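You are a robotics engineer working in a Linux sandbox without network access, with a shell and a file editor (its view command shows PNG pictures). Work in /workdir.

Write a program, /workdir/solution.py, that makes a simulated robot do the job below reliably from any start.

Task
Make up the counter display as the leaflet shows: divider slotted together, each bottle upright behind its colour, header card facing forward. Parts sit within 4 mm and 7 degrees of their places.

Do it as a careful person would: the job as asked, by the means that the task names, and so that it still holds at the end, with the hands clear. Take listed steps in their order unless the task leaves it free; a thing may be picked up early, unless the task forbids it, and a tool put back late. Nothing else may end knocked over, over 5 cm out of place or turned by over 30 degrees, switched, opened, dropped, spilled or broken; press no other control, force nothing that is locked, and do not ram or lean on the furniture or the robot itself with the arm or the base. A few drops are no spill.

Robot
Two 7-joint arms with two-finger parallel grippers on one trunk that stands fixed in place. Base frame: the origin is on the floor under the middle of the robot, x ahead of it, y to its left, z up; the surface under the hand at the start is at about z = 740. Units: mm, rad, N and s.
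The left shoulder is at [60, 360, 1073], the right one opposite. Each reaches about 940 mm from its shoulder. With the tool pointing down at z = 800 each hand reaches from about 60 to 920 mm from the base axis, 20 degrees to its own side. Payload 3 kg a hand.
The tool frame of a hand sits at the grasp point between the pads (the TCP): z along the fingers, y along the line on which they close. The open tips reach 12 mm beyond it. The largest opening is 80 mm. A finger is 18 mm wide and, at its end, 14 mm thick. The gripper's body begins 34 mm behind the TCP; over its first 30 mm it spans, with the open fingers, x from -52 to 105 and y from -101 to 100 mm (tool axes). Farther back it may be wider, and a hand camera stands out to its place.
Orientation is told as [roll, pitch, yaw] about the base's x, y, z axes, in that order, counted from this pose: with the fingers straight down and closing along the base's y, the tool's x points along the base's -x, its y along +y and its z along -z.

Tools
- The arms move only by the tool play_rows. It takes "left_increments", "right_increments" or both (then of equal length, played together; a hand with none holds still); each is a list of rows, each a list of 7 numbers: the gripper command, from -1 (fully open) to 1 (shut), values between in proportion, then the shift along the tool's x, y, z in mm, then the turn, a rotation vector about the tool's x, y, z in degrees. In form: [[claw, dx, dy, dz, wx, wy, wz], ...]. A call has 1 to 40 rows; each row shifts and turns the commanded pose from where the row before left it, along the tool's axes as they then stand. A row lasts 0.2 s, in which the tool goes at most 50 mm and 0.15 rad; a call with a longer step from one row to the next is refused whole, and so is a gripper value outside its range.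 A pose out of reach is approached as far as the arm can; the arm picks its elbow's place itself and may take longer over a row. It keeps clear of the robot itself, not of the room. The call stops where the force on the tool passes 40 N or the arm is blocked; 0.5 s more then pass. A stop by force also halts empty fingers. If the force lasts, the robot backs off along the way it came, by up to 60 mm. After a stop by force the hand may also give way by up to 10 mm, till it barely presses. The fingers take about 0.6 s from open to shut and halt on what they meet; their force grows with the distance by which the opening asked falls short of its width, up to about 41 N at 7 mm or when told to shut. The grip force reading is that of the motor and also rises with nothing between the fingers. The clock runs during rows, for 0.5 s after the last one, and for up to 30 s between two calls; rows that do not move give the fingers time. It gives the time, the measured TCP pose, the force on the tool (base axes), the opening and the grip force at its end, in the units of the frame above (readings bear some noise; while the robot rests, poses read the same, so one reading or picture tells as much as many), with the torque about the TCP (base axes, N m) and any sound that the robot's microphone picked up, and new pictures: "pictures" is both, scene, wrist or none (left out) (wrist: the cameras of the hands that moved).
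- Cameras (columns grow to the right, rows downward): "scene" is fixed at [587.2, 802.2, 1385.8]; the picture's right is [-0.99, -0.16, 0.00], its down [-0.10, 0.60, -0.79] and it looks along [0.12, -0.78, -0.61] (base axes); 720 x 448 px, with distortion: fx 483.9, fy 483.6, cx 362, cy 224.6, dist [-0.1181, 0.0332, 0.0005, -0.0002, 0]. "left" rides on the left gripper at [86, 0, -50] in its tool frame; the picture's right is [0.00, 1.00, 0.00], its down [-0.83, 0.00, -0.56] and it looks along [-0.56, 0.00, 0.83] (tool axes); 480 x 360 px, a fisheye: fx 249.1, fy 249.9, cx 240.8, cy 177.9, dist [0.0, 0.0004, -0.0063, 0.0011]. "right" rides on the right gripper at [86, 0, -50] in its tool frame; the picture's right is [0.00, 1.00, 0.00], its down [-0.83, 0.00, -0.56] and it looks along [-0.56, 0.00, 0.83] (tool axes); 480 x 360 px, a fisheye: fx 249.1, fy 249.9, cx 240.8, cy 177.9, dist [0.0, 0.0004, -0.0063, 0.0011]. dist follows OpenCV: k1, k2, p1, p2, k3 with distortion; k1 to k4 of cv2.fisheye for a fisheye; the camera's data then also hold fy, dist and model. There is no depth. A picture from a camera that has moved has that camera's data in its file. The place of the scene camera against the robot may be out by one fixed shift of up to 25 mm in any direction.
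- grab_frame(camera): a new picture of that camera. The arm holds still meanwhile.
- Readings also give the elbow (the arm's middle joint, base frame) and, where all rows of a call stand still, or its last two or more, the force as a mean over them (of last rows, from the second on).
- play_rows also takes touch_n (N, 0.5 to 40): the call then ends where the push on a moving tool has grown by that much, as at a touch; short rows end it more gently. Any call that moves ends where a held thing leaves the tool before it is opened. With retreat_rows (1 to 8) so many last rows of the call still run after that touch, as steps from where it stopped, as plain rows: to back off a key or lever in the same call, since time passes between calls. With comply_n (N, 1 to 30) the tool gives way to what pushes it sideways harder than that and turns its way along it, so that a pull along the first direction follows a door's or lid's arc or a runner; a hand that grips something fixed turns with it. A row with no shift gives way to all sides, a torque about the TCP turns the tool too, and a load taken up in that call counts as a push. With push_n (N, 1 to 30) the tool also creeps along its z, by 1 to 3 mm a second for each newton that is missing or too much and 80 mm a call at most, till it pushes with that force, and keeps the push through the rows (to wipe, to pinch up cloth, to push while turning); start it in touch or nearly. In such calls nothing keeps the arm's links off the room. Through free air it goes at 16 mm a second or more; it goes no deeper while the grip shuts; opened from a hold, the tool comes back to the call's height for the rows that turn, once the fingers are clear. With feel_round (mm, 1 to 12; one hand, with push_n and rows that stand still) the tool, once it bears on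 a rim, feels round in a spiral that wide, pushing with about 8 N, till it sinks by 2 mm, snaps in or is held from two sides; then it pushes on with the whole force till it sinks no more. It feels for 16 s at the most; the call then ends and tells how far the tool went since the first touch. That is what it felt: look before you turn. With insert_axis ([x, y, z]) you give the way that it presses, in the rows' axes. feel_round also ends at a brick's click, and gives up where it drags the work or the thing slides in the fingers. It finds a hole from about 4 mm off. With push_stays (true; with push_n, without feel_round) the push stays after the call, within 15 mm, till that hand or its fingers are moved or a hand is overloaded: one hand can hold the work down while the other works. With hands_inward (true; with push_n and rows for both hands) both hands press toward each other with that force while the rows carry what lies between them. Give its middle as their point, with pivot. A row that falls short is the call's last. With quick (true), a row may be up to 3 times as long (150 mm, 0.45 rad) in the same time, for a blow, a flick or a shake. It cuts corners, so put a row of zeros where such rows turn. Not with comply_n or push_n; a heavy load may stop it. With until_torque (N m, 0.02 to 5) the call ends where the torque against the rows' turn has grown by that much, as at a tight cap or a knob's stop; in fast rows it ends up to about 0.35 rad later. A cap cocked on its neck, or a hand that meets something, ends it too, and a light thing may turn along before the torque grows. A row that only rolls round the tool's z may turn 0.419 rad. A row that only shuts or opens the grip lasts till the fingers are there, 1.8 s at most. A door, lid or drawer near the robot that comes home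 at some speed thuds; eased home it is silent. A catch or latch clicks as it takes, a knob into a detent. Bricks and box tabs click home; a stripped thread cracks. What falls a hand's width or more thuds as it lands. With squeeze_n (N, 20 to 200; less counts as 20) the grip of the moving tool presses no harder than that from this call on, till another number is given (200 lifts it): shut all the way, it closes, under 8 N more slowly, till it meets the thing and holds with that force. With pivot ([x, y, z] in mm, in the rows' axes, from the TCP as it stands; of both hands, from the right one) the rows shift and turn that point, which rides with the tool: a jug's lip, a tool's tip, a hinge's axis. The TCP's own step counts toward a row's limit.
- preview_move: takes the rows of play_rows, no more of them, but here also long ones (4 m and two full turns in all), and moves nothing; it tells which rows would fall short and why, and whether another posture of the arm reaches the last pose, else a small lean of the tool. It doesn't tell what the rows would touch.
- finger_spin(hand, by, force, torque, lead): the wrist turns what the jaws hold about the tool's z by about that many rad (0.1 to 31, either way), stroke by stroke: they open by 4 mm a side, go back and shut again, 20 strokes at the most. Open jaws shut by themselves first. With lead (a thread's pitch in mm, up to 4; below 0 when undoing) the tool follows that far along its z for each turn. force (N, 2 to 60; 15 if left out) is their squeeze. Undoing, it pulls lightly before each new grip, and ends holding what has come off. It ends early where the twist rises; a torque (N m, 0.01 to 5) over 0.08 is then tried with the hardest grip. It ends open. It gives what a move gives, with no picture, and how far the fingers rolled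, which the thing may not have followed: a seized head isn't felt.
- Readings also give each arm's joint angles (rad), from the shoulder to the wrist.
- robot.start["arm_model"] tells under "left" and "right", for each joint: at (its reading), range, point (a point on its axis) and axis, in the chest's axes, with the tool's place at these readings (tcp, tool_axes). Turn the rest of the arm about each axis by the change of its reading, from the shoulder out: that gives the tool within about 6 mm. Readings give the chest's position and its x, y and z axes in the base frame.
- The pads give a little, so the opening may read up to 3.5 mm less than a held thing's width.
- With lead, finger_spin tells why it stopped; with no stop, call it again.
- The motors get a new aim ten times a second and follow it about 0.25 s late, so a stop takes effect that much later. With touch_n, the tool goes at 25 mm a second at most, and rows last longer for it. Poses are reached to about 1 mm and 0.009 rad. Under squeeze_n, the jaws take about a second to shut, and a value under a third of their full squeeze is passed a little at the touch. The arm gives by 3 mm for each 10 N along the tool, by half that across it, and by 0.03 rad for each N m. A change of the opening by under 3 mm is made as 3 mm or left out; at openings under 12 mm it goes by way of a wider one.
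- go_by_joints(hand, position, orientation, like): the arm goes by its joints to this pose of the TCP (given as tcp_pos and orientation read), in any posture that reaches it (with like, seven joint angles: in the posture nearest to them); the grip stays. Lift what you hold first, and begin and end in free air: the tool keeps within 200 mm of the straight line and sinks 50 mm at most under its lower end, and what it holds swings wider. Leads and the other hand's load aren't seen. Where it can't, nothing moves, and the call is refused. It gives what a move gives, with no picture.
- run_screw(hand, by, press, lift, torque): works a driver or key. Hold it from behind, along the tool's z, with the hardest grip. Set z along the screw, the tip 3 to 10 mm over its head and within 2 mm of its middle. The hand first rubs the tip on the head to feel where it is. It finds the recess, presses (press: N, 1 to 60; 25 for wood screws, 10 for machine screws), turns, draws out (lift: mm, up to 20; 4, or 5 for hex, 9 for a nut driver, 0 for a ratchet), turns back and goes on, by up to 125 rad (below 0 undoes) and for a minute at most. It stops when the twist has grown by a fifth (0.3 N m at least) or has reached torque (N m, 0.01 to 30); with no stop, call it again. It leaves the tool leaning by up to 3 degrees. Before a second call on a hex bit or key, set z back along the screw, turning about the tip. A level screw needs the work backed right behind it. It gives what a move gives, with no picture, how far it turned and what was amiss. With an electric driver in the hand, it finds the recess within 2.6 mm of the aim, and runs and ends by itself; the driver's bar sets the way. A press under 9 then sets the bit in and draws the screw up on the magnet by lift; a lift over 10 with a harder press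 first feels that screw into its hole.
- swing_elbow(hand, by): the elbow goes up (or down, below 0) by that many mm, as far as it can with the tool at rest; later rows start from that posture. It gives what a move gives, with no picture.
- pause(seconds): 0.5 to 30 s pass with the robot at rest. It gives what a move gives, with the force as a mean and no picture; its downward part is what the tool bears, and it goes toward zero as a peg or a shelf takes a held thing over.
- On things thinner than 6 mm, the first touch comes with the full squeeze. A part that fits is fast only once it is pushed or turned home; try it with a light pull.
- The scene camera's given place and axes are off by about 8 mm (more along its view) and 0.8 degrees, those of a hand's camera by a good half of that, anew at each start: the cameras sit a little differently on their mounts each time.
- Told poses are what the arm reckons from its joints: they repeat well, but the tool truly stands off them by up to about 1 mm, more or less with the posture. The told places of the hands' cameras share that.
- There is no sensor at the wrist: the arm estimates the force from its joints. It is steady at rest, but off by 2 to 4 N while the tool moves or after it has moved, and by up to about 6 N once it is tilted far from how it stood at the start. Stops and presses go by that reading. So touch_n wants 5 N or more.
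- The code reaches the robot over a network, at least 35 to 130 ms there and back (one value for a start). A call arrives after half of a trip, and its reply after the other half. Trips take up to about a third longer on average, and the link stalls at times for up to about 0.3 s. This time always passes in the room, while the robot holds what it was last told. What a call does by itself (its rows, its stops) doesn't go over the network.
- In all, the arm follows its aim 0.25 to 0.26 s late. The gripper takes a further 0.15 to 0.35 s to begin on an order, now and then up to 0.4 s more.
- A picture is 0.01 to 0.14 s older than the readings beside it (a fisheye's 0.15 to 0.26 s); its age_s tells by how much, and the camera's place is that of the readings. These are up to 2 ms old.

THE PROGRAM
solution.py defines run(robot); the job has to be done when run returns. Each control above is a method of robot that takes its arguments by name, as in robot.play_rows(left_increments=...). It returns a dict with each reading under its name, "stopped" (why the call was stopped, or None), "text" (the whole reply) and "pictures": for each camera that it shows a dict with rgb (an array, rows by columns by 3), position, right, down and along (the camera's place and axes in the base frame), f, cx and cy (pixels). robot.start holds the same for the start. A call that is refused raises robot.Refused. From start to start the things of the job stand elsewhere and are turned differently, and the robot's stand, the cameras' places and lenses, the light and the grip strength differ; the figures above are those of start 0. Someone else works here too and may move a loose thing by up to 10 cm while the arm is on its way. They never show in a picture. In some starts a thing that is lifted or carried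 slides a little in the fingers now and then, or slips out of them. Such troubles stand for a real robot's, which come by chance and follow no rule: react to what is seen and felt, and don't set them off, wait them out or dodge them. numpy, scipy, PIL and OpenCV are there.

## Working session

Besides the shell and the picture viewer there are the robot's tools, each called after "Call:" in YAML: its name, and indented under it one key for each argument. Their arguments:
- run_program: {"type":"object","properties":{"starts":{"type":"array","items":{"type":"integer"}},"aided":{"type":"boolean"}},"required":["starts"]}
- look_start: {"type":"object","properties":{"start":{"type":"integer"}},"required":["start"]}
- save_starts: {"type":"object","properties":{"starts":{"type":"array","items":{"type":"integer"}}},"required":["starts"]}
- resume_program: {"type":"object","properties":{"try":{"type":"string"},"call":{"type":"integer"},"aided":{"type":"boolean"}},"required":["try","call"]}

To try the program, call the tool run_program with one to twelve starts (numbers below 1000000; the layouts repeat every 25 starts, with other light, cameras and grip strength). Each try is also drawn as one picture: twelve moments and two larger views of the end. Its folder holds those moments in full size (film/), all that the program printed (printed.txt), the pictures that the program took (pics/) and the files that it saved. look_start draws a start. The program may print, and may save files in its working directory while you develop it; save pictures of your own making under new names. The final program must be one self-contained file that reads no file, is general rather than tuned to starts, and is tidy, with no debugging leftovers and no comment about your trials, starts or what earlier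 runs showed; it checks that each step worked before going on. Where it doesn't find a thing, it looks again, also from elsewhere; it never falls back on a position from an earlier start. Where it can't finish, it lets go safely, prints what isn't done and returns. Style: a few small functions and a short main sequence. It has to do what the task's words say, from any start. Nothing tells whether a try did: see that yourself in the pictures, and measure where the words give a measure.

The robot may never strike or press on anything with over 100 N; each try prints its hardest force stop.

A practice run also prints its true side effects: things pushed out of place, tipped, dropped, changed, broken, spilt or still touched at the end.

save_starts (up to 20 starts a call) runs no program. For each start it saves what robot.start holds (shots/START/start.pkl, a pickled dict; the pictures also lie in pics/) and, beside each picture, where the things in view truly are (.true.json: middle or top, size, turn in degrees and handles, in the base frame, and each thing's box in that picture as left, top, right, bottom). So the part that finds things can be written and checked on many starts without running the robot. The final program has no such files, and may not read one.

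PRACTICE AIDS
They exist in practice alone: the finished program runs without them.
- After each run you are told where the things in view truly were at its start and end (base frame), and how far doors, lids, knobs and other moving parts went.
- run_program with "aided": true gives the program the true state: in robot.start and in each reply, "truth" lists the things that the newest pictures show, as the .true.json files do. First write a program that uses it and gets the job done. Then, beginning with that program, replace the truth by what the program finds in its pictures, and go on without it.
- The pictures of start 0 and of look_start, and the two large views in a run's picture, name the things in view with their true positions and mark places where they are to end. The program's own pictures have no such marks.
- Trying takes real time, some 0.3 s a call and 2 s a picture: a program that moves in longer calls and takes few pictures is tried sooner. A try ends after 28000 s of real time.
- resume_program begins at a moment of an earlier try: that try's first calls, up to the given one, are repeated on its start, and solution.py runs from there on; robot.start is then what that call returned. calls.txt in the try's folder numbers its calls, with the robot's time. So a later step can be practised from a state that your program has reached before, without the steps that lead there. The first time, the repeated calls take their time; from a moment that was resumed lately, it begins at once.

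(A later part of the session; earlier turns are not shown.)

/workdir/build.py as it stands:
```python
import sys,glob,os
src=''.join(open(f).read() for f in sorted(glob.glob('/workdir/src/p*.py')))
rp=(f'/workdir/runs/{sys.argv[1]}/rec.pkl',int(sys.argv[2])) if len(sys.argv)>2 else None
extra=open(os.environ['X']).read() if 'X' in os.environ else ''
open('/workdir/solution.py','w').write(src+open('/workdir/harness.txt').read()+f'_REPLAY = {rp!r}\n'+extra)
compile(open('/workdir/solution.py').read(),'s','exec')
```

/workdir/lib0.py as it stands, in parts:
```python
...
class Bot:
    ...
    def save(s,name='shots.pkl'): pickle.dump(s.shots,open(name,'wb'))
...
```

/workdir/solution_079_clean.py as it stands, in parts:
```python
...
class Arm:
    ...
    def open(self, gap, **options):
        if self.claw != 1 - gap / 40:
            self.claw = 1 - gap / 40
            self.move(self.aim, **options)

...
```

Call:
run_program:
  starts: [323,324,325,326,327,328,329,330,331,332,333,334]

```text
start 323: the program ran to its end; ended at 840 s after 593 calls; force stops 0; side effects: none; picture: runs/079_start323/film.png
truly, at the start (base frame, mm): counter box middle [671.0, 78.0, 771.0], turned -82.0 degrees; long divider strip middle [781.0, 248.0, 777.0], turned -89.0 degrees; short divider strip middle [616.0, 244.0, 777.0], turned -89.0 degrees; short divider strip middle [671.0, 245.0, 777.0], turned -89.0 degrees; short divider strip middle [726.0, 247.0, 777.0], turned -89.0 degrees; header card middle [834.0, 249.0, 833.0], turned -89.0 degrees; blue display bottle middle [623.0, -258.0, 797.0], turned -102.0 degrees; white display bottle middle [625.0, -332.0, 797.0], turned -75.0 degrees; pink display bottle middle [618.0, -442.0,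 797.0], turned -68.0 degrees; orange display bottle middle [707.0, -125.0, 797.0], turned -120.0 degrees; blue display bottle middle [740.0, -411.0, 797.0], turned -82.0 degrees; white display bottle middle [840.0, -184.0, 797.0], turned 122.0 degrees; orange display bottle middle [825.0, -258.0, 797.0], turned 15.0 degrees; pink display bottle middle [867.0, -325.0, 797.0], turned -80.0 degrees; strip stand middle [726.0, 247.0, 752.0], turned -89.0 degrees
truly, at the end (base frame, mm): counter box middle [665.0, 66.0, 771.0], turned -66.0 degrees; long divider strip middle [662.0, 64.0, 773.0], turned -66.0 degrees; short divider strip middle [662.0, 64.0, 773.0], turned 23.0 degrees; short divider strip middle [643.0, 105.0, 773.0], turned 24.0 degrees; short divider strip middle [680.0, 23.0, 773.0], turned 23.0 degrees; header card middle [706.0, 83.0, 829.0], turned -66.0 degrees; blue display bottle middle [711.0, 11.0, 801.0], turned -134.0 degrees; white display bottle middle [632.0, 75.0, 801.0], turned -99.0 degrees; pink display bottle middle [614.0, 116.0, 801.0], turned -81.0 degrees; orange display bottle middle [693.0, 52.0, 801.0], turned -160.0 degrees; blue display bottle middle [669.0, -7.0, 801.0], turned -99.0 degrees; white display bottle middle [674.0, 94.0, 801.0], turned 88.0 degrees; orange display bottle middle [651.0, 34.0, 801.0], turned -14.0 degrees; pink display bottle middle [655.0, 135.0, 801.0], turned -103.0 degrees
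The display is made up.

start 324: the program ran to its end; ended at 802 s after 560 calls; force stops 0; side effects: none; picture: runs/079_start324/film.png
truly, at the start (base frame, mm): counter box middle [750.0, -43.0, 771.0], turned -140.0 degrees; long divider strip middle [744.0, 243.0, 777.0], turned -105.0 degrees; short divider strip middle [585.0, 285.0, 777.0], turned -105.0 degrees; short divider strip middle [638.0, 271.0, 777.0], turned -105.0 degrees; short divider strip middle [691.0, 257.0, 777.0], turned -105.0 degrees; header card middle [796.0, 229.0, 833.0], turned -105.0 degrees; blue display bottle middle [582.0, -176.0, 797.0], turned -133.0 degrees; white display bottle middle [489.0, -272.0, 797.0], turned -101.0 degrees; pink display bottle middle [558.0, -299.0, 797.0], turned -107.0 degrees; orange display bottle middle [629.0, -255.0, 797.0], turned -110.0 degrees; blue display bottle middle [642.0, -434.0, 797.0], turned -85.0 degrees; white display bottle middle [797.0, -258.0, 797.0], turned -99.0 degrees; orange display bottle middle [689.0, -345.0, 797.0], turned -98.0 degrees; pink display bottle middle [841.0, -370.0, 797.0], turned -154.0 degrees; strip stand middle [691.0, 257.0, 752.0], turned -105.0 degrees; purple display bottle middle [625.0, -332.0, 797.0], turned -67.0 degrees
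truly, at the end (base frame, mm): counter box middle [695.0, -17.0, 771.0], turned -97.0 degrees; long divider strip middle [691.0, -16.0, 773.0], turned -97.0 degrees; short divider strip middle [691.0, -16.0, 773.0], turned -7.0 degrees; short divider strip middle [697.0, 28.0, 773.0], turned -7.0 degrees; short divider strip middle [686.0, -61.0, 773.0], turned 172.0 degrees; header card middle [738.0, -23.0, 829.0], turned -97.0 degrees; blue display bottle middle [706.0, -87.0, 801.0], turned 160.0 degrees; white display bottle middle [671.0, 8.0, 801.0], turned -164.0 degrees; pink display bottle middle [723.0, 47.0, 801.0], turned -171.0 degrees; orange display bottle middle [712.0, -42.0, 801.0], turned -172.0 degrees; blue display bottle middle [660.0, -81.0, 801.0], turned -130.0 degrees; white display bottle middle [717.0, 4.0, 801.0], turned -159.0 degrees; orange display bottle middle [666.0, -36.0, 801.0], turned -151.0 degrees; pink display bottle middle [678.0, 53.0, 801.0], turned 155.0 degrees; purple display bottle middle [625.0, -332.0, 797.0], turned -67.0 degrees
The display is made up.

start 325: the program ran to its end; ended at 894 s after 613 calls; force stops 0; side effects: none; picture: runs/079_start325/film.png
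truly, at the start (base frame, mm): counter box middle [808.0, 113.0, 771.0], turned -12.0 degrees; long divider strip middle [765.0, 358.0, 777.0], turned -76.0 degrees; short divider strip middle [605.0, 318.0, 777.0], turned -76.0 degrees; short divider strip middle [659.0, 332.0, 777.0], turned -76.0 degrees; short divider strip middle [712.0, 345.0, 777.0], turned -76.0 degrees; header card middle [817.0, 371.0, 833.0], turned -76.0 degrees; blue display bottle middle [670.0, -41.0, 797.0], turned -144.0 degrees; white display bottle middle [588.0, -137.0, 797.0], turned -75.0 degrees; pink display bottle middle [623.0, -311.0, 797.0], turned -90.0 degrees; orange display bottle middle [734.0, -136.0, 797.0], turned -116.0 degrees; blue display bottle middle [740.0, -295.0, 797.0], turned -93.0 degrees; white display bottle middle [889.0, -102.0, 797.0], turned -61.0 degrees; orange display bottle middle [860.0, -213.0, 797.0], turned -103.0 degrees; pink display bottle middle [904.0, -302.0, 797.0], turned -80.0 degrees; purple display bottle middle [725.0, -232.0, 797.0], turned -67.0 degrees; strip stand middle [712.0, 345.0, 752.0], turned -76.0 degrees
truly, at the end (base frame, mm): counter box middle [626.0, 80.0, 771.0], turned -13.0 degrees; long divider strip middle [625.0, 77.0, 773.0], turned 167.0 degrees; short divider strip middle [626.0, 76.0, 773.0], turned 78.0 degrees; short divider strip middle [581.0, 86.0, 773.0], turned 79.0 degrees; short divider strip middle [669.0, 67.0, 773.0], turned -103.0 degrees; header card middle [636.0, 123.0, 829.0], turned -13.0 degrees; blue display bottle middle [697.0, 84.0, 801.0], turned -138.0 degrees; white display bottle middle [608.0, 104.0, 801.0], turned -65.0 degrees; pink display bottle middle [565.0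, 113.0, 801.0], turned -63.0 degrees; orange display bottle middle [652.0, 94.0, 801.0], turned -102.0 degrees; blue display bottle middle [687.0, 39.0, 801.0], turned -67.0 degrees; white display bottle middle [598.0, 59.0, 801.0], turned -46.0 degrees; orange display bottle middle [643.0, 51.0, 801.0], turned -80.0 degrees; pink display bottle middle [555.0, 70.0, 801.0], turned -51.0 degrees
The display is made up.

start 326: the program ran to its end; ended at 869 s after 603 calls; force stops 0; side effects: none; picture: runs/079_start326/film.png
truly, at the start (base frame, mm): counter box middle [808.0, 72.0, 771.0], turned -19.0 degrees; long divider strip middle [784.0, 254.0, 777.0], turned -75.0 degrees; short divider strip middle [624.0, 211.0, 777.0], turned -75.0 degrees; short divider strip middle [677.0, 225.0, 777.0], turned -75.0 degrees; short divider strip middle [731.0, 240.0, 777.0], turned -75.0 degrees; header card middle [835.0, 268.0, 833.0], turned -75.0 degrees; blue display bottle middle [764.0, -75.0, 797.0], turned 147.0 degrees; white display bottle middle [656.0, -202.0, 797.0], turned -86.0 degrees; pink display bottle middle [565.0, -374.0, 797.0], turned -99.0 degrees; orange display bottle middle [670.0, -98.0, 797.0], turned -97.0 degrees; blue display bottle middle [693.0, -419.0, 797.0], turned -62.0 degrees; white display bottle middle [846.0, -209.0, 797.0], turned -87.0 degrees; orange display bottle middle [733.0, -186.0, 797.0], turned -128.0 degrees; pink display bottle middle [887.0, -395.0, 797.0], turned -47.0 degrees; purple display bottle middle [725.0, -282.0, 797.0], turned -67.0 degrees; strip stand middle [731.0, 240.0, 752.0], turned -75.0 degrees
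truly, at the end (base frame, mm): counter box middle [665.0, 45.0, 771.0], turned -34.0 degrees; long divider strip middle [663.0, 42.0, 773.0], turned 146.0 degrees; short divider strip middle [663.0, 42.0, 773.0], turned 56.0 degrees; short divider strip middle [626.0, 67.0, 773.0], turned 57.0 degrees; short divider strip middle [700.0, 17.0, 773.0], turned 55.0 degrees; header card middle [690.0, 81.0, 829.0], turned -34.0 degrees; blue display bottle middle [733.0, 24.0, 801.0], turned 136.0 degrees; white display bottle middle [657.0, 74.0, 801.0], turned -90.0 degrees; pink display bottle middle [620.0, 99.0, 801.0], turned -86.0 degrees; orange display bottle middle [694.0, 49.0, 801.0], turned -109.0 degrees; blue display bottle middle [707.0, -15.0, 801.0], turned -45.0 degrees; white display bottle middle [632.0, 37.0, 801.0], turned -87.0 degrees; orange display bottle middle [671.0, 11.0, 801.0], turned -131.0 degrees; pink display bottle middle [594.0, 62.0, 801.0], turned -34.0 degrees
The display is made up.

start 327: the program ran to its end; ended at 827 s after 601 calls; force stops 0; side effects: none; picture: runs/079_start327/film.png
truly, at the start (base frame, mm): counter box middle [770.0, -114.0, 771.0], turned 15.0 degrees; long divider strip middle [820.0, 210.0, 777.0], turned -85.0 degrees; short divider strip middle [655.0, 195.0, 777.0], turned -85.0 degrees; short divider strip middle [710.0, 200.0, 777.0], turned -85.0 degrees; short divider strip middle [765.0, 205.0, 777.0], turned -85.0 degrees; header card middle [873.0, 214.0, 833.0], turned -85.0 degrees; blue display bottle middle [752.0, -237.0, 797.0], turned -97.0 degrees; white display bottle middle [598.0, -310.0, 797.0], turned 24.0 degrees; pink display bottle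 middle [599.0, -452.0, 797.0], turned -126.0 degrees; orange display bottle middle [601.0, -182.0, 797.0], turned -135.0 degrees; blue display bottle middle [679.0, -465.0, 797.0], turned 173.0 degrees; white display bottle middle [825.0, -241.0, 797.0], turned -92.0 degrees; orange display bottle middle [746.0, -302.0, 797.0], turned -76.0 degrees; pink display bottle middle [777.0, -476.0, 797.0], turned -35.0 degrees; purple display bottle middle [725.0, -382.0, 797.0], turned -67.0 degrees; strip stand middle [765.0, 205.0, 752.0], turned -85.0 degrees
truly, at the end (base frame, mm): counter box middle [662.0, -29.0, 771.0], turned 15.0 degrees; long divider strip middle [664.0, -33.0, 773.0], turned 15.0 degrees; short divider strip middle [663.0, -33.0, 773.0], turned -74.0 degrees; short divider strip middle [620.0, -45.0, 773.0], turned -74.0 degrees; short divider strip middle [707.0, -21.0, 773.0], turned -75.0 degrees; header card middle [651.0, 15.0, 829.0], turned 15.0 degrees; blue display bottle middle [723.0, 8.0, 801.0], turned -77.0 degrees; white display bottle middle [648.0, -61.0, 801.0], turned 79.0 degrees; pink display bottle middle [591.0, -28.0, 801.0], turned -56.0 degrees; orange display bottle middle [679.0, -5.0, 801.0], turned -92.0 degrees; blue display bottle middle [735.0, -37.0, 801.0], turned -117.0 degrees; white display bottle middle [636.0, -16.0, 801.0], turned -41.0 degrees; orange display bottle middle [692.0, -48.0, 801.0], turned -20.0 degrees; pink display bottle middle [603.0, -73.0, 801.0], turned 35.0 degrees; purple display bottle middle [725.0, -382.0, 797.0], turned -67.0 degrees
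The display is made up.

start 328: the program ran to its end; ended at 830 s after 565 calls; force stops 0; side effects: none; picture: runs/079_start328/film.png
truly, at the start (base frame, mm): counter box middle [620.0, 122.0, 771.0], turned 101.0 degrees; long divider strip middle [747.0, 333.0, 777.0], turned -87.0 degrees; short divider strip middle [582.0, 324.0, 777.0], turned -87.0 degrees; short divider strip middle [637.0, 327.0, 777.0], turned -87.0 degrees; short divider strip middle [692.0, 330.0, 777.0], turned -87.0 degrees; header card middle [800.0, 336.0, 833.0], turned -87.0 degrees; blue display bottle middle [496.0, -132.0, 797.0], turned -148.0 degrees; white display bottle middle [488.0, -215.0, 797.0], turned -98.0 degrees; pink display bottle middle [509.0, -339.0, 797.0], turned -86.0 degrees; orange display bottle middle [639.0, -82.0, 797.0], turned -100.0 degrees; blue display bottle middle [575.0, -327.0, 797.0], turned -89.0 degrees; white display bottle middle [720.0, -70.0, 797.0], turned -100.0 degrees; orange display bottle middle [715.0, -258.0, 797.0], turned -112.0 degrees; pink display bottle middle [774.0, -321.0, 797.0], turned -95.0 degrees; purple display bottle middle [575.0, -232.0, 797.0], turned -67.0 degrees; strip stand middle [692.0, 330.0, 752.0], turned -87.0 degrees
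truly, at the end (base frame, mm): counter box middle [627.0, 110.0, 771.0], turned 129.0 degrees; long divider strip middle [629.0, 113.0, 773.0], turned -51.0 degrees; short divider strip middle [629.0, 113.0, 773.0], turned -141.0 degrees; short divider strip middle [658.0, 78.0, 773.0], turned -140.0 degrees; short divider strip middle [601.0, 147.0, 773.0], turned -140.0 degrees; header card middle [592.0, 82.0, 829.0], turned 129.0 degrees; blue display bottle middle [570.0, 152.0, 801.0], turned -1.0 degrees; white display bottle middle [661.0, 110.0, 801.0], turned 57.0 degrees; pink display bottle middle [691.0, 76.0, 801.0], turned 85.0 degrees; orange display bottle middle [597.0, 117.0, 801.0], turned 49.0 degrees; blue display bottle middle [604.0, 180.0, 801.0], turned 81.0 degrees; white display bottle middle [626.0, 82.0, 801.0], turned 51.0 degrees; orange display bottle middle [634.0, 144.0, 801.0], turned 54.0 degrees; pink display bottle middle [654.0, 46.0, 801.0], turned 76.0 degrees; purple display bottle middle [575.0, -232.0, 797.0], turned -67.0 degrees
The display is made up.

start 329: the program ran to its end; ended at 990 s after 701 calls; force stops 0; side effects: none; picture: runs/079_start329/film.png
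truly, at the start (base frame, mm): counter box middle [605.0, -41.0, 771.0], turned 46.0 degrees; long divider strip middle [543.0, 309.0, 777.0], turned -69.0 degrees; short divider strip middle [389.0, 249.0, 777.0], turned -69.0 degrees; short divider strip middle [441.0, 269.0, 777.0], turned -69.0 degrees; short divider strip middle [492.0, 289.0, 777.0], turned -69.0 degrees; header card middle [593.0, 329.0, 833.0], turned -69.0 degrees; blue display bottle middle [461.0, -109.0, 797.0], turned -119.0 degrees; white display bottle middle [429.0, -226.0, 797.0], turned -87.0 degrees; pink display bottle middle [421.0, -295.0, 797.0], turned -119.0 degrees; orange display bottle middle [500.0, -200.0, 797.0], turned -114.0 degrees; blue display bottle middle [501.0, -402.0, 797.0], turned -100.0 degrees; white display bottle middle [620.0, -204.0, 797.0], turned -118.0 degrees; orange display bottle middle [679.0, -297.0, 797.0], turned -112.0 degrees; pink display bottle middle [666.0, -390.0, 797.0], turned 55.0 degrees; purple display bottle middle [525.0, -282.0, 797.0], turned -67.0 degrees; strip stand middle [492.0, 289.0, 752.0], turned -69.0 degrees
truly, at the end (base frame, mm): counter box middle [600.0, -34.0, 771.0], turned 45.0 degrees; long divider strip middle [602.0, -37.0, 773.0], turned 45.0 degrees; short divider strip middle [602.0, -37.0, 773.0], turned 135.0 degrees; short divider strip middle [570.0, -69.0, 773.0], turned -44.0 degrees; short divider strip middle [634.0, -5.0, 773.0], turned 135.0 degrees; header card middle [569.0, -3.0, 829.0], turned 45.0 degrees; blue display bottle middle [633.0, 27.0, 801.0], turned -60.0 degrees; white display bottle middle [603.0, -70.0, 801.0], turned -16.0 degrees; pink display bottle middle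 [571.0, -100.0, 801.0], turned -43.0 degrees; orange display bottle middle [602.0, -3.0, 801.0], turned -44.0 degrees; blue display bottle middle [668.0, -4.0, 801.0], turned -4.0 degrees; white display bottle middle [571.0, -36.0, 801.0], turned -42.0 degrees; orange display bottle middle [634.0, -36.0, 801.0], turned -28.0 degrees; pink display bottle middle [539.0, -69.0, 801.0], turned 149.0 degrees; purple display bottle middle [525.0, -282.0, 797.0], turned -67.0 degrees; strip stand middle [489.0, 288.0, 752.0], turned -69.0 degrees
The display is made up.

start 330: the program ran to its end; ended at 863 s after 598 calls; force stops 0; side effects: none; picture: runs/079_start330/film.png
truly, at the start (base frame, mm): counter box middle [770.0, -122.0, 771.0], turned -17.0 degrees; long divider strip middle [790.0, 183.0, 777.0], turned -75.0 degrees; short divider strip middle [631.0, 140.0, 777.0], turned -75.0 degrees; short divider strip middle [684.0, 154.0, 777.0], turned -75.0 degrees; short divider strip middle [737.0, 169.0, 777.0], turned -75.0 degrees; header card middle [842.0, 197.0, 833.0], turned -75.0 degrees; blue display bottle middle [616.0, -237.0, 797.0], turned -125.0 degrees; white display bottle middle [586.0, -332.0, 797.0], turned -52.0 degrees; pink display bottle middle [603.0, -412.0, 797.0], turned -117.0 degrees; orange display bottle middle [698.0, -289.0, 797.0], turned -102.0 degrees; blue display bottle middle [700.0, -502.0, 797.0], turned 42.0 degrees; white display bottle middle [839.0, -297.0, 797.0], turned 73.0 degrees; orange display bottle middle [927.0, -315.0, 797.0], turned -112.0 degrees; pink display bottle middle [815.0, -509.0, 797.0], turned -154.0 degrees; strip stand middle [737.0, 169.0, 752.0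], turned -75.0 degrees; purple display bottle middle [725.0, -382.0, 797.0], turned -67.0 degrees
truly, at the end (base frame, mm): counter box middle [661.0, -61.0, 771.0], turned -18.0 degrees; long divider strip middle [661.0, -65.0, 773.0], turned 162.0 degrees; short divider strip middle [661.0, -65.0, 773.0], turned 72.0 degrees; short divider strip middle [618.0, -51.0, 773.0], turned 73.0 degrees; short divider strip middle [704.0, -79.0, 773.0], turned 72.0 degrees; header card middle [674.0, -19.0, 829.0], turned -18.0 degrees; blue display bottle middle [732.0, -65.0, 801.0], turned -111.0 degrees; white display bottle middle [645.0, -37.0, 801.0], turned -28.0 degrees; pink display bottle middle [603.0, -21.0, 801.0], turned -85.0 degrees; orange display bottle middle [689.0, -50.0, 801.0], turned -82.0 degrees; blue display bottle middle [718.0, -108.0, 801.0], turned 82.0 degrees; white display bottle middle [632.0, -79.0, 801.0], turned 96.0 degrees; orange display bottle middle [676.0, -94.0, 801.0], turned -88.0 degrees; pink display bottle middle [590.0, -66.0, 801.0], turned -117.0 degrees; purple display bottle middle [725.0, -382.0, 797.0], turned -67.0 degrees
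The display is made up.

start 331: the program ran to its end; ended at 956 s after 636 calls; force stops 0; side effects: none; picture: runs/079_start331/film.png
truly, at the start (base frame, mm): counter box middle [744.0, 64.0, 771.0], turned 131.0 degrees; long divider strip middle [806.0, 312.0, 777.0], turned -60.0 degrees; short divider strip middle [662.0, 230.0, 777.0], turned -60.0 degrees; short divider strip middle [710.0, 258.0, 777.0], turned -60.0 degrees; short divider strip middle [758.0, 285.0, 777.0], turned -60.0 degrees; header card middle [852.0, 339.0, 833.0], turned -60.0 degrees; blue display bottle middle [674.0, -144.0, 797.0], turned -128.0 degrees; white display bottle middle [660.0, -220.0, 797.0], turned -76.0 degrees; pink display bottle middle [671.0, -306.0, 797.0], turned -53.0 degrees; orange display bottle middle [772.0, -109.0, 797.0], turned -104.0 degrees; blue display bottle middle [776.0, -359.0, 797.0], turned -74.0 degrees; white display bottle middle [886.0, -90.0, 797.0], turned -96.0 degrees; orange display bottle middle [894.0, -226.0, 797.0], turned -83.0 degrees; pink display bottle middle [920.0, -333.0, 797.0], turned -38.0 degrees; purple display bottle middle [775.0, -232.0, 797.0], turned -67.0 degrees; strip stand middle [758.0, 285.0, 752.0], turned -60.0 degrees
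truly, at the end (base frame, mm): counter box middle [683.0, 33.0, 771.0], turned 131.0 degrees; long divider strip middle [686.0, 36.0, 773.0], turned -49.0 degrees; short divider strip middle [686.0, 36.0, 773.0], turned -138.0 degrees; short divider strip middle [716.0, 2.0, 773.0], turned 38.0 degrees; short divider strip middle [656.0, 70.0, 773.0], turned -134.0 degrees; header card middle [805.0, 411.0, 830.0], turned -60.0 degrees; blue display bottle middle [626.0, 70.0, 801.0], turned 27.0 degrees; white display bottle middle [720.0, 33.0, 801.0], turned 86.0 degrees; pink display bottle middle [713.0, -32.0, 801.0], turned 117.0 degrees; orange display bottle middle [654.0, 37.0, 801.0], turned 51.0 degrees; blue display bottle middle [776.0, -359.0, 797.0], turned -74.0 degrees; white display bottle middle [683.0, 3.0, 801.0], turned 59.0 degrees; orange display bottle middle [945.0, -87.0, 759.0], turned 154.0 degrees; pink display bottle middle [920.0, -333.0, 797.0], turned -38.0 degrees
Stopped: a orange bottle is out of reach or leaves the hand no room.
Not in the display: the header, 3 of the bottles.

start 332: the program ran to its end; ended at 1000 s after 680 calls; force stops 0; side effects: none; picture: runs/079_start332/film.png
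truly, at the start (base frame, mm): counter box middle [758.0, 187.0, 771.0], turned 167.0 degrees; long divider strip middle [672.0, 416.0, 777.0], turned -88.0 degrees; short divider strip middle [508.0, 410.0, 777.0], turned -88.0 degrees; short divider strip middle [563.0, 412.0, 777.0], turned -88.0 degrees; short divider strip middle [617.0, 414.0, 777.0], turned -88.0 degrees; header card middle [726.0, 418.0, 833.0], turned -88.0 degrees; blue display bottle middle [553.0, 1.0, 797.0], turned -122.0 degrees; white display bottle middle [536.0, -116.0, 797.0], turned -101.0 degrees; pink display bottle middle [548.0, -302.0, 797.0], turned 48.0 degrees; orange display bottle middle [647.0, -67.0, 797.0], turned -113.0 degrees; blue display bottle middle [519.0, -219.0, 797.0], turned -74.0 degrees; white display bottle middle [754.0, -60.0, 797.0], turned -109.0 degrees; orange display bottle middle [845.0, -174.0, 797.0], turned -104.0 degrees; pink display bottle middle [798.0, -277.0, 797.0], turned -59.0 degrees; purple display bottle middle [625.0, -182.0, 797.0], turned -67.0 degrees; strip stand middle [617.0, 414.0, 752.0], turned -88.0 degrees
truly, at the end (base frame, mm): counter box middle [643.0, 93.0, 771.0], turned 139.0 degrees; long divider strip middle [645.0, 95.0, 773.0], turned -41.0 degrees; short divider strip middle [645.0, 95.0, 773.0], turned -132.0 degrees; short divider strip middle [679.0, 66.0, 773.0], turned -131.0 degrees; short divider strip middle [611.0, 125.0, 773.0], turned -131.0 degrees; header card middle [613.0, 59.0, 829.0], turned 139.0 degrees; blue display bottle middle [579.0, 124.0, 801.0], turned 26.0 degrees; white display bottle middle [678.0, 98.0, 801.0], turned 88.0 degrees; pink display bottle middle [710.0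, 69.0, 801.0], turned -135.0 degrees; orange display bottle middle [612.0, 93.0, 801.0], turned 44.0 degrees; blue display bottle middle [609.0, 158.0, 801.0], turned 130.0 degrees; white display bottle middle [646.0, 63.0, 801.0], turned 52.0 degrees; orange display bottle middle [642.0, 127.0, 801.0], turned 67.0 degrees; pink display bottle middle [682.0, 34.0, 801.0], turned -127.0 degrees; strip stand middle [615.0, 414.0, 752.0], turned -88.0 degrees
The display is made up.

start 333: the program ran to its end; ended at 778 s after 534 calls; force stops 0; side effects: none; picture: runs/079_start333/film.png
truly, at the start (base frame, mm): counter box middle [522.0, 23.0, 771.0], turned 145.0 degrees; long divider strip middle [649.0, 275.0, 777.0], turned -74.0 degrees; short divider strip middle [490.0, 230.0, 777.0], turned -74.0 degrees; short divider strip middle [543.0, 245.0, 777.0], turned -74.0 degrees; short divider strip middle [596.0, 260.0, 777.0], turned -74.0 degrees; header card middle [700.0, 289.0, 833.0], turned -74.0 degrees; blue display bottle middle [414.0, -168.0, 797.0], turned -141.0 degrees; white display bottle middle [453.0, -287.0, 797.0], turned -95.0 degrees; pink display bottle middle [373.0, -352.0, 797.0], turned -74.0 degrees; orange display bottle middle [518.0, -128.0, 797.0], turned -109.0 degrees; blue display bottle middle [514.0, -358.0, 797.0], turned -157.0 degrees; white display bottle middle [683.0, -127.0, 797.0], turned -70.0 degrees; orange display bottle middle [724.0, -208.0, 797.0], turned 117.0 degrees; pink display bottle middle [628.0, -278.0, 797.0], turned -78.0 degrees; purple display bottle middle [525.0, -282.0, 797.0], turned -67.0 degrees; strip stand middle [596.0, 260.0, 752.0], turned -74.0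 degrees
truly, at the end (base frame, mm): counter box middle [522.0, 23.0, 771.0], turned 147.0 degrees; long divider strip middle [525.0, 25.0, 773.0], turned 147.0 degrees; short divider strip middle [524.0, 25.0, 773.0], turned -123.0 degrees; short divider strip middle [562.0, 1.0, 773.0], turned -124.0 degrees; short divider strip middle [487.0, 50.0, 773.0], turned -124.0 degrees; header card middle [497.0, -16.0, 829.0], turned 147.0 degrees; blue display bottle middle [455.0, 45.0, 801.0], turned 22.0 degrees; white display bottle middle [555.0, 32.0, 801.0], turned 87.0 degrees; pink display bottle middle [595.0, 7.0, 801.0], turned 116.0 degrees; orange display bottle middle [493.0, 19.0, 801.0], turned 56.0 degrees; blue display bottle middle [479.0, 81.0, 801.0], turned 36.0 degrees; white display bottle middle [531.0, -5.0, 801.0], turned 101.0 degrees; orange display bottle middle [517.0, 57.0, 801.0], turned -64.0 degrees; pink display bottle middle [570.0, -30.0, 801.0], turned 107.0 degrees; purple display bottle middle [525.0, -282.0, 797.0], turned -67.0 degrees; strip stand middle [601.0, 262.0, 752.0], turned -75.0 degrees
The display is made up.

start 334: the program ran to its end; ended at 2269 s after 1449 calls; force stops 0; side effects: none; picture: runs/079_start334/film.png
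truly, at the start (base frame, mm): counter box middle [760.0, 134.0, 771.0], turned 174.0 degrees; long divider strip middle [875.0, 406.0, 777.0], turned -120.0 degrees; short divider strip middle [732.0, 489.0, 777.0], turned -120.0 degrees; short divider strip middle [780.0, 462.0, 777.0], turned -120.0 degrees; short divider strip middle [827.0, 434.0, 777.0], turned -120.0 degrees; header card middle [921.0, 379.0, 833.0], turned -120.0 degrees; blue display bottle middle [633.0, 16.0, 797.0], turned -139.0 degrees; white display bottle middle [637.0, -173.0, 797.0], turned -44.0 degrees; pink display bottle middle [646.0, -308.0, 797.0], turned -82.0 degrees; orange display bottle middle [665.0, -83.0, 797.0], turned -128.0 degrees; blue display bottle middle [725.0, -249.0, 797.0], turned -94.0 degrees; white display bottle middle [804.0, -37.0, 797.0], turned -72.0 degrees; orange display bottle middle [824.0, -164.0, 797.0], turned -142.0 degrees; pink display bottle middle [938.0, -161.0, 797.0], turned -90.0 degrees; purple display bottle middle [725.0, -182.0, 797.0], turned -67.0 degrees
truly, at the end (base frame, mm): counter box middle [630.0, 52.0, 771.0], turned 171.0 degrees; long divider strip middle [631.0, 55.0, 773.0], turned 171.0 degrees; short divider strip middle [631.0, 55.0, 773.0], turned -98.0 degrees; short divider strip middle [675.0, 48.0, 773.0], turned -98.0 degrees; short divider strip middle [586.0, 62.0, 773.0], turned -98.0 degrees; header card middle [554.0, 397.0, 741.0], turned -120.0 degrees; blue display bottle middle [559.0, 43.0, 801.0], turned 43.0 degrees; white display bottle middle [655.0, 73.0, 801.0], turned -20.0 degrees; pink display bottle middle [694.0, 23.0, 801.0], turned -52.0 degrees; orange display bottle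 middle [605.0, 38.0, 801.0], turned 63.0 degrees; blue display bottle middle [568.0, 89.0, 801.0], turned 113.0 degrees; white display bottle middle [650.0, 30.0, 801.0], turned 110.0 degrees; orange display bottle middle [611.0, 82.0, 801.0], turned 60.0 degrees; pink display bottle middle [701.0, 68.0, 801.0], turned 114.0 degrees; strip stand middle [640.0, 544.0, 752.0], turned -120.0 degrees
Stopped: the header was dropped and can't be picked up.
Not in the display: the header.
```

View /workdir/runs/079_start331/film.png

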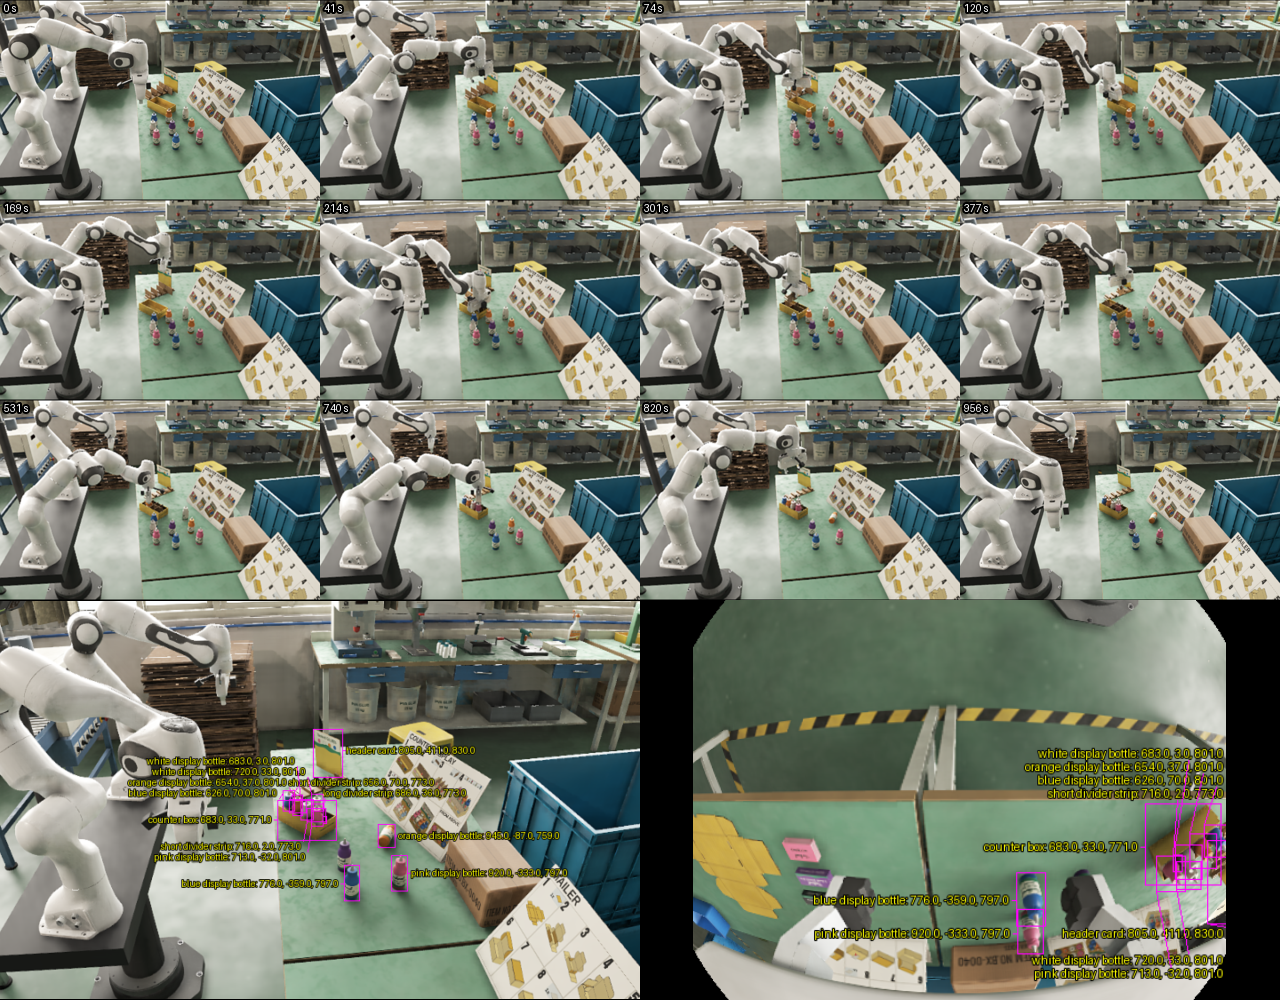

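View /workdir/runs/079_start334/film.png

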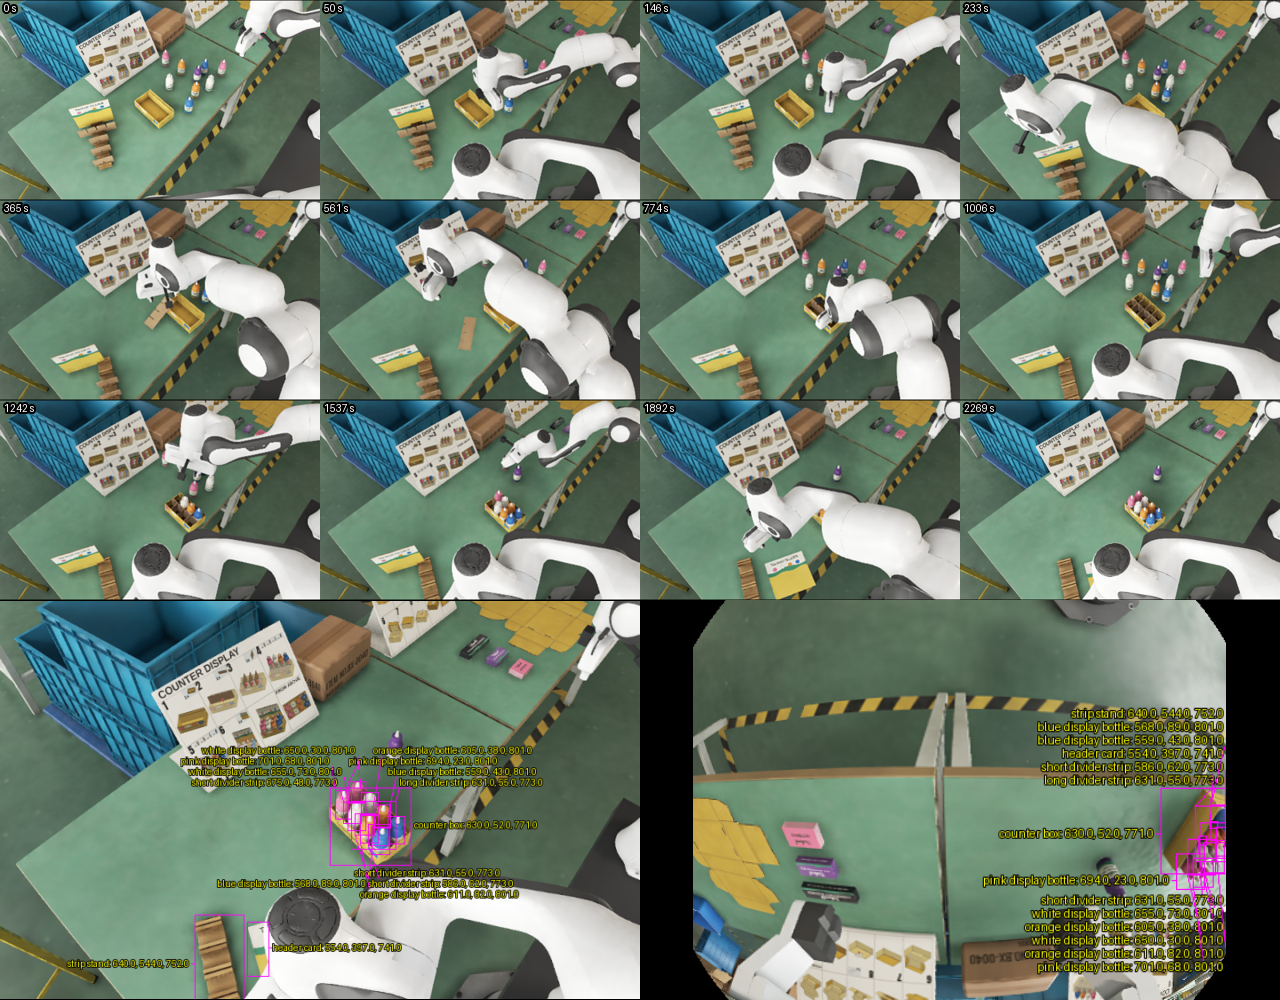

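```bash
cd /workdir && grep -n "left the tool" runs/079_start331/calls.txt runs/079_start334/calls.txt | cut -c1-260; head -5 runs/079_start331/calls.txt | cut -c1-300; cat inject.txt; cat harness.txt
```

```text
1 1.7 s go_by_joints
2 2.9 s go_by_joints
3 4.0 s pause
4 4.2 s grab_frame
5 6.4 s go_by_joints
# take over the state of an earlier run's own program at a call (practice only)
import types as _types
def _inject(left, right, scene, path, n):
    m = _types.ModuleType('old'); exec(compile(open(path + '/solution.py').read(), 'old', 'exec'), m.__dict__)
    old, got, f = _pickle.load(open(path + '/rec.pkl', 'rb')), {}, m.make_up_display
    def g(*a): got['s'] = a; f(*a)
    m.make_up_display = g; m._REC = m._Recorder(None, old, n)
    m.print = lambda *a: None
    try: m._run(m._REC)
    except m._End: pass
    shapes = {id(getattr(m, k)): globals()[k] for k in ('SHORT', 'LONG', 'HEADER', 'BOTTLE')}
    for new, was in zip((left, right), got['s']):
        for k in ('mount', 'gains', 'claw', 'in_hand', 'pose', 'gap', 'aim'): setattr(new, k, getattr(was, k))
        new.last_held = getattr(was, 'last_held', got['s'][0].pose); new.load = shapes.get(id(was.load))
    o = got['s'][2]
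    for a, b in ((scene.box, o.box), (scene.stand, o.stand)): a.place, a.home, a.settled, a.parts, a.shifted = b.place, b.home, b.settled, b.parts, b.shifted
    scene.bottles = [Bottle(b.colour, b.place) for b in o.bottles]
    for k in ('slots', 'misses', 'handled', 'homes', 'labels', 'spots', 'fixtures', 'bounds'): setattr(scene, k, getattr(o, k))
    left_y = max(o.stand.home[1, 3], (o.stand.home @ pose(0, 110))[1, 3], (o.stand.home @ pose(0, -110))[1, 3])
    scene.edge, scene.end = table_corner([View(_unpack(c[2])['pictures'][a.side], a.mount, a.gains, []) for c in old['calls'][:60] for a in (left, right) if c[0] == 'grab_frame' and c[1]['camera'] == a.side], scene.spots[0, 0], left_y); log('edge', scene.edge, scene.end)
    scene.spots = grid(np.unique(scene.spots[:, 0]), np.arange(scene.spots[0, 1], scene.end - 70, 15))
    _REC.calls[:] = old['calls'][:n]
def make_up_display(left, right, scene):
    _inject(left, right, scene, *_FROM); _AFTER(left, right, scene)
    for name in ('long strip', 'short strip 1', 'short strip 2', 'short strip 3'):
        if name not in scene.box.parts: persist(put_card, left, scene, name)
    for row in range(len(ROWS)):
        if any((row, c) not in scene.box.parts for c in range(4)): fill_row(right, scene, row)
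    persist(put_card, left, scene, 'header')
_AFTER = lambda *a: None

# ======== dev harness
import pickle as _pickle, traceback as _tb, time as _time
np.set_printoptions(suppress=True, linewidth=250, precision=2)
_LOG = []
_REC = None
def _fmt(a):
    if isinstance(a, (float, np.floating)): return '%.2f' % a
    if isinstance(a, np.ndarray): return '[' + ' '.join('%.1f' % v if abs(v) >= 1 or a.ndim == 1 and len(a) in (2, 3, 6) else '%.2f' % v for v in a.ravel()) + ']'
    if isinstance(a, (list, tuple)): return '(' + ' '.join(_fmt(v) for v in a) + ')'
    return str(a)
import warnings as _w; _w.filterwarnings('ignore', 'Gimbal')
def log(*a):
    _LOG.append('%d %s' % (len(_REC.calls) if _REC else 0, ' '.join(_fmt(v) for v in a)))
def snap(arm):
    arm.robot.grab_frame(camera=arm.side)
    log('snap')
def _pack(reply):
    r = dict(reply); r.pop('text', None) if not r.get('stopped') else None
    r['pictures'] = {k: {**p, 'rgb': cv2.imencode('.png', p['rgb'], [cv2.IMWRITE_PNG_COMPRESSION, 1])[1].tobytes()} for k, p in (r.get('pictures') or {}).items()}
    return r
def _unpack(r):
    r = dict(r)
    r['pictures'] = {k: {**p, 'rgb': cv2.imdecode(np.frombuffer(p['rgb'], np.uint8), 1)} for k, p in r['pictures'].items()}
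    return r
class _End(BaseException):
    pass
class _Recorder:
    def __init__(self, robot, old=None, upto=0):
        self.robot, self.old, self.upto, self.calls = robot, old, upto, []
        self.Refused = robot.Refused if robot else type('Refused', (Exception,), {})
        self.start = _unpack(old['start']) if old else robot.start
    def __getattr__(self, name):
        def call(**kw):
            n = len(self.calls)
            if n < self.upto:
                c = self.old['calls'][n]
                assert c[0] == name, (n, c[0], name)
                self.calls.append(c)
                reply = _unpack(c[2])
            else:
                if self.robot is None: raise _End()
                reply = getattr(self.robot, name)(**kw)
                self.calls.append((name, kw, _pack(reply)))
            if 'ound' in reply.get('text', '') and 'sound' in reply.get('text', '').lower(): log('SOUND', [l for l in reply['text'].split('\n') if 'sound' in l.lower()])
            return reply
        return call
_run = run
def run(robot):
    global _REC
    old = _pickle.load(open(_REPLAY[0], 'rb')) if _REPLAY else None
    _REC = _Recorder(robot, old, _REPLAY[1] if _REPLAY else 0)
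    t0 = _time.process_time()
    try:
        _run(_REC)
    except Exception:
        log(_tb.format_exc()); print(_tb.format_exc()[-60:])
    finally:
        log('cpu', _time.process_time() - t0)
        open('log.txt', 'w').write('\n'.join(_LOG) + '\n')
        _pickle.dump({'start': _pack(_REC.start), 'calls': _REC.calls}, open('rec.pkl', 'wb'))
```

```bash
cd /workdir && python build.py && python - <<'EOF'
import glob,json,re
from PIL import Image, ImageDraw
import numpy as np
def sheet(run,nums,out,cols=4,s=0.66):
    ims=[]
    for f in nums:
        im=Image.open(f).convert('RGB'); ImageDraw.Draw(im).text((5,5),f.split('/')[-1],fill='red'); ims.append(im.resize((int(480*s),int(360*s))))
    W=Image.new('RGB',(ims[0].width*cols,ims[0].height*((len(ims)+cols-1)//cols)))
    for i,im in enumerate(ims): W.paste(im,(im.width*(i%cols),im.height*(i//cols)))
    W.save(out)
fs=sorted([f for f in glob.glob('runs/079_start334/pics/*.png') if 'scene' not in f],key=lambda f:int(f.split('/')[-1].split('_')[0]))
print(len(fs))
sheet(0,fs[-150::6],'v/a.png',5,0.6)
fs=sorted([f for f in glob.glob('runs/079_start331/pics/*.png') if 'scene' not in f],key=lambda f:int(f.split('/')[-1].split('_')[0]))
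sheet(0,fs[-32:-12:2],'v/b.png',5,0.6)
EOF
```

```text
315
```

Call:
run_program:
  starts: [331,334]

```text
start 331: the program ran to its end; ended at 1188 s after 762 calls; force stops 0; side effects: none; picture: runs/080_start331/film.png
truly, at the start (base frame, mm): counter box middle [744.0, 64.0, 771.0], turned 131.0 degrees; long divider strip middle [806.0, 312.0, 777.0], turned -60.0 degrees; short divider strip middle [662.0, 230.0, 777.0], turned -60.0 degrees; short divider strip middle [710.0, 258.0, 777.0], turned -60.0 degrees; short divider strip middle [758.0, 285.0, 777.0], turned -60.0 degrees; header card middle [852.0, 339.0, 833.0], turned -60.0 degrees; blue display bottle middle [674.0, -144.0, 797.0], turned -128.0 degrees; white display bottle middle [660.0, -220.0, 797.0], turned -76.0 degrees; pink display bottle middle [671.0, -306.0, 797.0], turned -53.0 degrees; orange display bottle middle [772.0, -109.0, 797.0], turned -104.0 degrees; blue display bottle middle [776.0, -359.0, 797.0], turned -74.0 degrees; white display bottle middle [886.0, -90.0, 797.0], turned -96.0 degrees; orange display bottle middle [894.0, -226.0, 797.0], turned -83.0 degrees; pink display bottle middle [920.0, -333.0, 797.0], turned -38.0 degrees; purple display bottle middle [775.0, -232.0, 797.0], turned -67.0 degrees; strip stand middle [758.0, 285.0, 752.0], turned -60.0 degrees
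truly, at the end (base frame, mm): counter box middle [684.0, 30.0, 771.0], turned 130.0 degrees; long divider strip middle [686.0, 32.0, 773.0], turned -50.0 degrees; short divider strip middle [686.0, 32.0, 773.0], turned -140.0 degrees; short divider strip middle [716.0, -3.0, 773.0], turned 41.0 degrees; short divider strip middle [657.0, 67.0, 773.0], turned -139.0 degrees; header card middle [649.0, 1.0, 829.0], turned 130.0 degrees; blue display bottle middle [625.0, 70.0, 801.0], turned 28.0 degrees; white display bottle middle [718.0, 30.0, 801.0], turned 86.0 degrees; pink display bottle middle [746.0, -5.0, 801.0], turned -27.0 degrees; orange display bottle middle [654.0, 34.0, 801.0], turned 51.0 degrees; blue display bottle middle [660.0, 99.0, 801.0], turned 101.0 degrees; white display bottle middle [683.0, 0.0, 801.0], turned 60.0 degrees; orange display bottle middle [688.0, 64.0, 801.0], turned -142.0 degrees; pink display bottle middle [713.0, -34.0, 801.0], turned 138.0 degrees
The display is made up.

start 334: the program ran to its end; ended at 1091 s after 693 calls; force stops 0; side effects: none; picture: runs/080_start334/film.png
truly, at the start (base frame, mm): counter box middle [760.0, 134.0, 771.0], turned 174.0 degrees; long divider strip middle [875.0, 406.0, 777.0], turned -120.0 degrees; short divider strip middle [732.0, 489.0, 777.0], turned -120.0 degrees; short divider strip middle [780.0, 462.0, 777.0], turned -120.0 degrees; short divider strip middle [827.0, 434.0, 777.0], turned -120.0 degrees; header card middle [921.0, 379.0, 833.0], turned -120.0 degrees; blue display bottle middle [633.0, 16.0, 797.0], turned -139.0 degrees; white display bottle middle [637.0, -173.0, 797.0], turned -44.0 degrees; pink display bottle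 middle [646.0, -308.0, 797.0], turned -82.0 degrees; orange display bottle middle [665.0, -83.0, 797.0], turned -128.0 degrees; blue display bottle middle [725.0, -249.0, 797.0], turned -94.0 degrees; white display bottle middle [804.0, -37.0, 797.0], turned -72.0 degrees; orange display bottle middle [824.0, -164.0, 797.0], turned -142.0 degrees; pink display bottle middle [938.0, -161.0, 797.0], turned -90.0 degrees; purple display bottle middle [725.0, -182.0, 797.0], turned -67.0 degrees
truly, at the end (base frame, mm): counter box middle [638.0, 30.0, 771.0], turned 173.0 degrees; long divider strip middle [639.0, 34.0, 773.0], turned 173.0 degrees; short divider strip middle [638.0, 34.0, 773.0], turned -97.0 degrees; short divider strip middle [683.0, 28.0, 773.0], turned -96.0 degrees; short divider strip middle [594.0, 39.0, 773.0], turned -96.0 degrees; header card middle [632.0, -14.0, 829.0], turned 173.0 degrees; blue display bottle middle [568.0, 19.0, 801.0], turned -130.0 degrees; white display bottle middle [663.0, 53.0, 801.0], turned 159.0 degrees; pink display bottle middle [703.0, 3.0, 801.0], turned 131.0 degrees; orange display bottle middle [613.0, 14.0, 801.0], turned 65.0 degrees; blue display bottle middle [573.0, 64.0, 801.0], turned 115.0 degrees; white display bottle middle [658.0, 8.0, 801.0], turned 123.0 degrees; orange display bottle middle [619.0, 59.0, 801.0], turned 67.0 degrees; pink display bottle middle [710.0, 47.0, 801.0], turned 115.0 degrees
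The display is made up.
```

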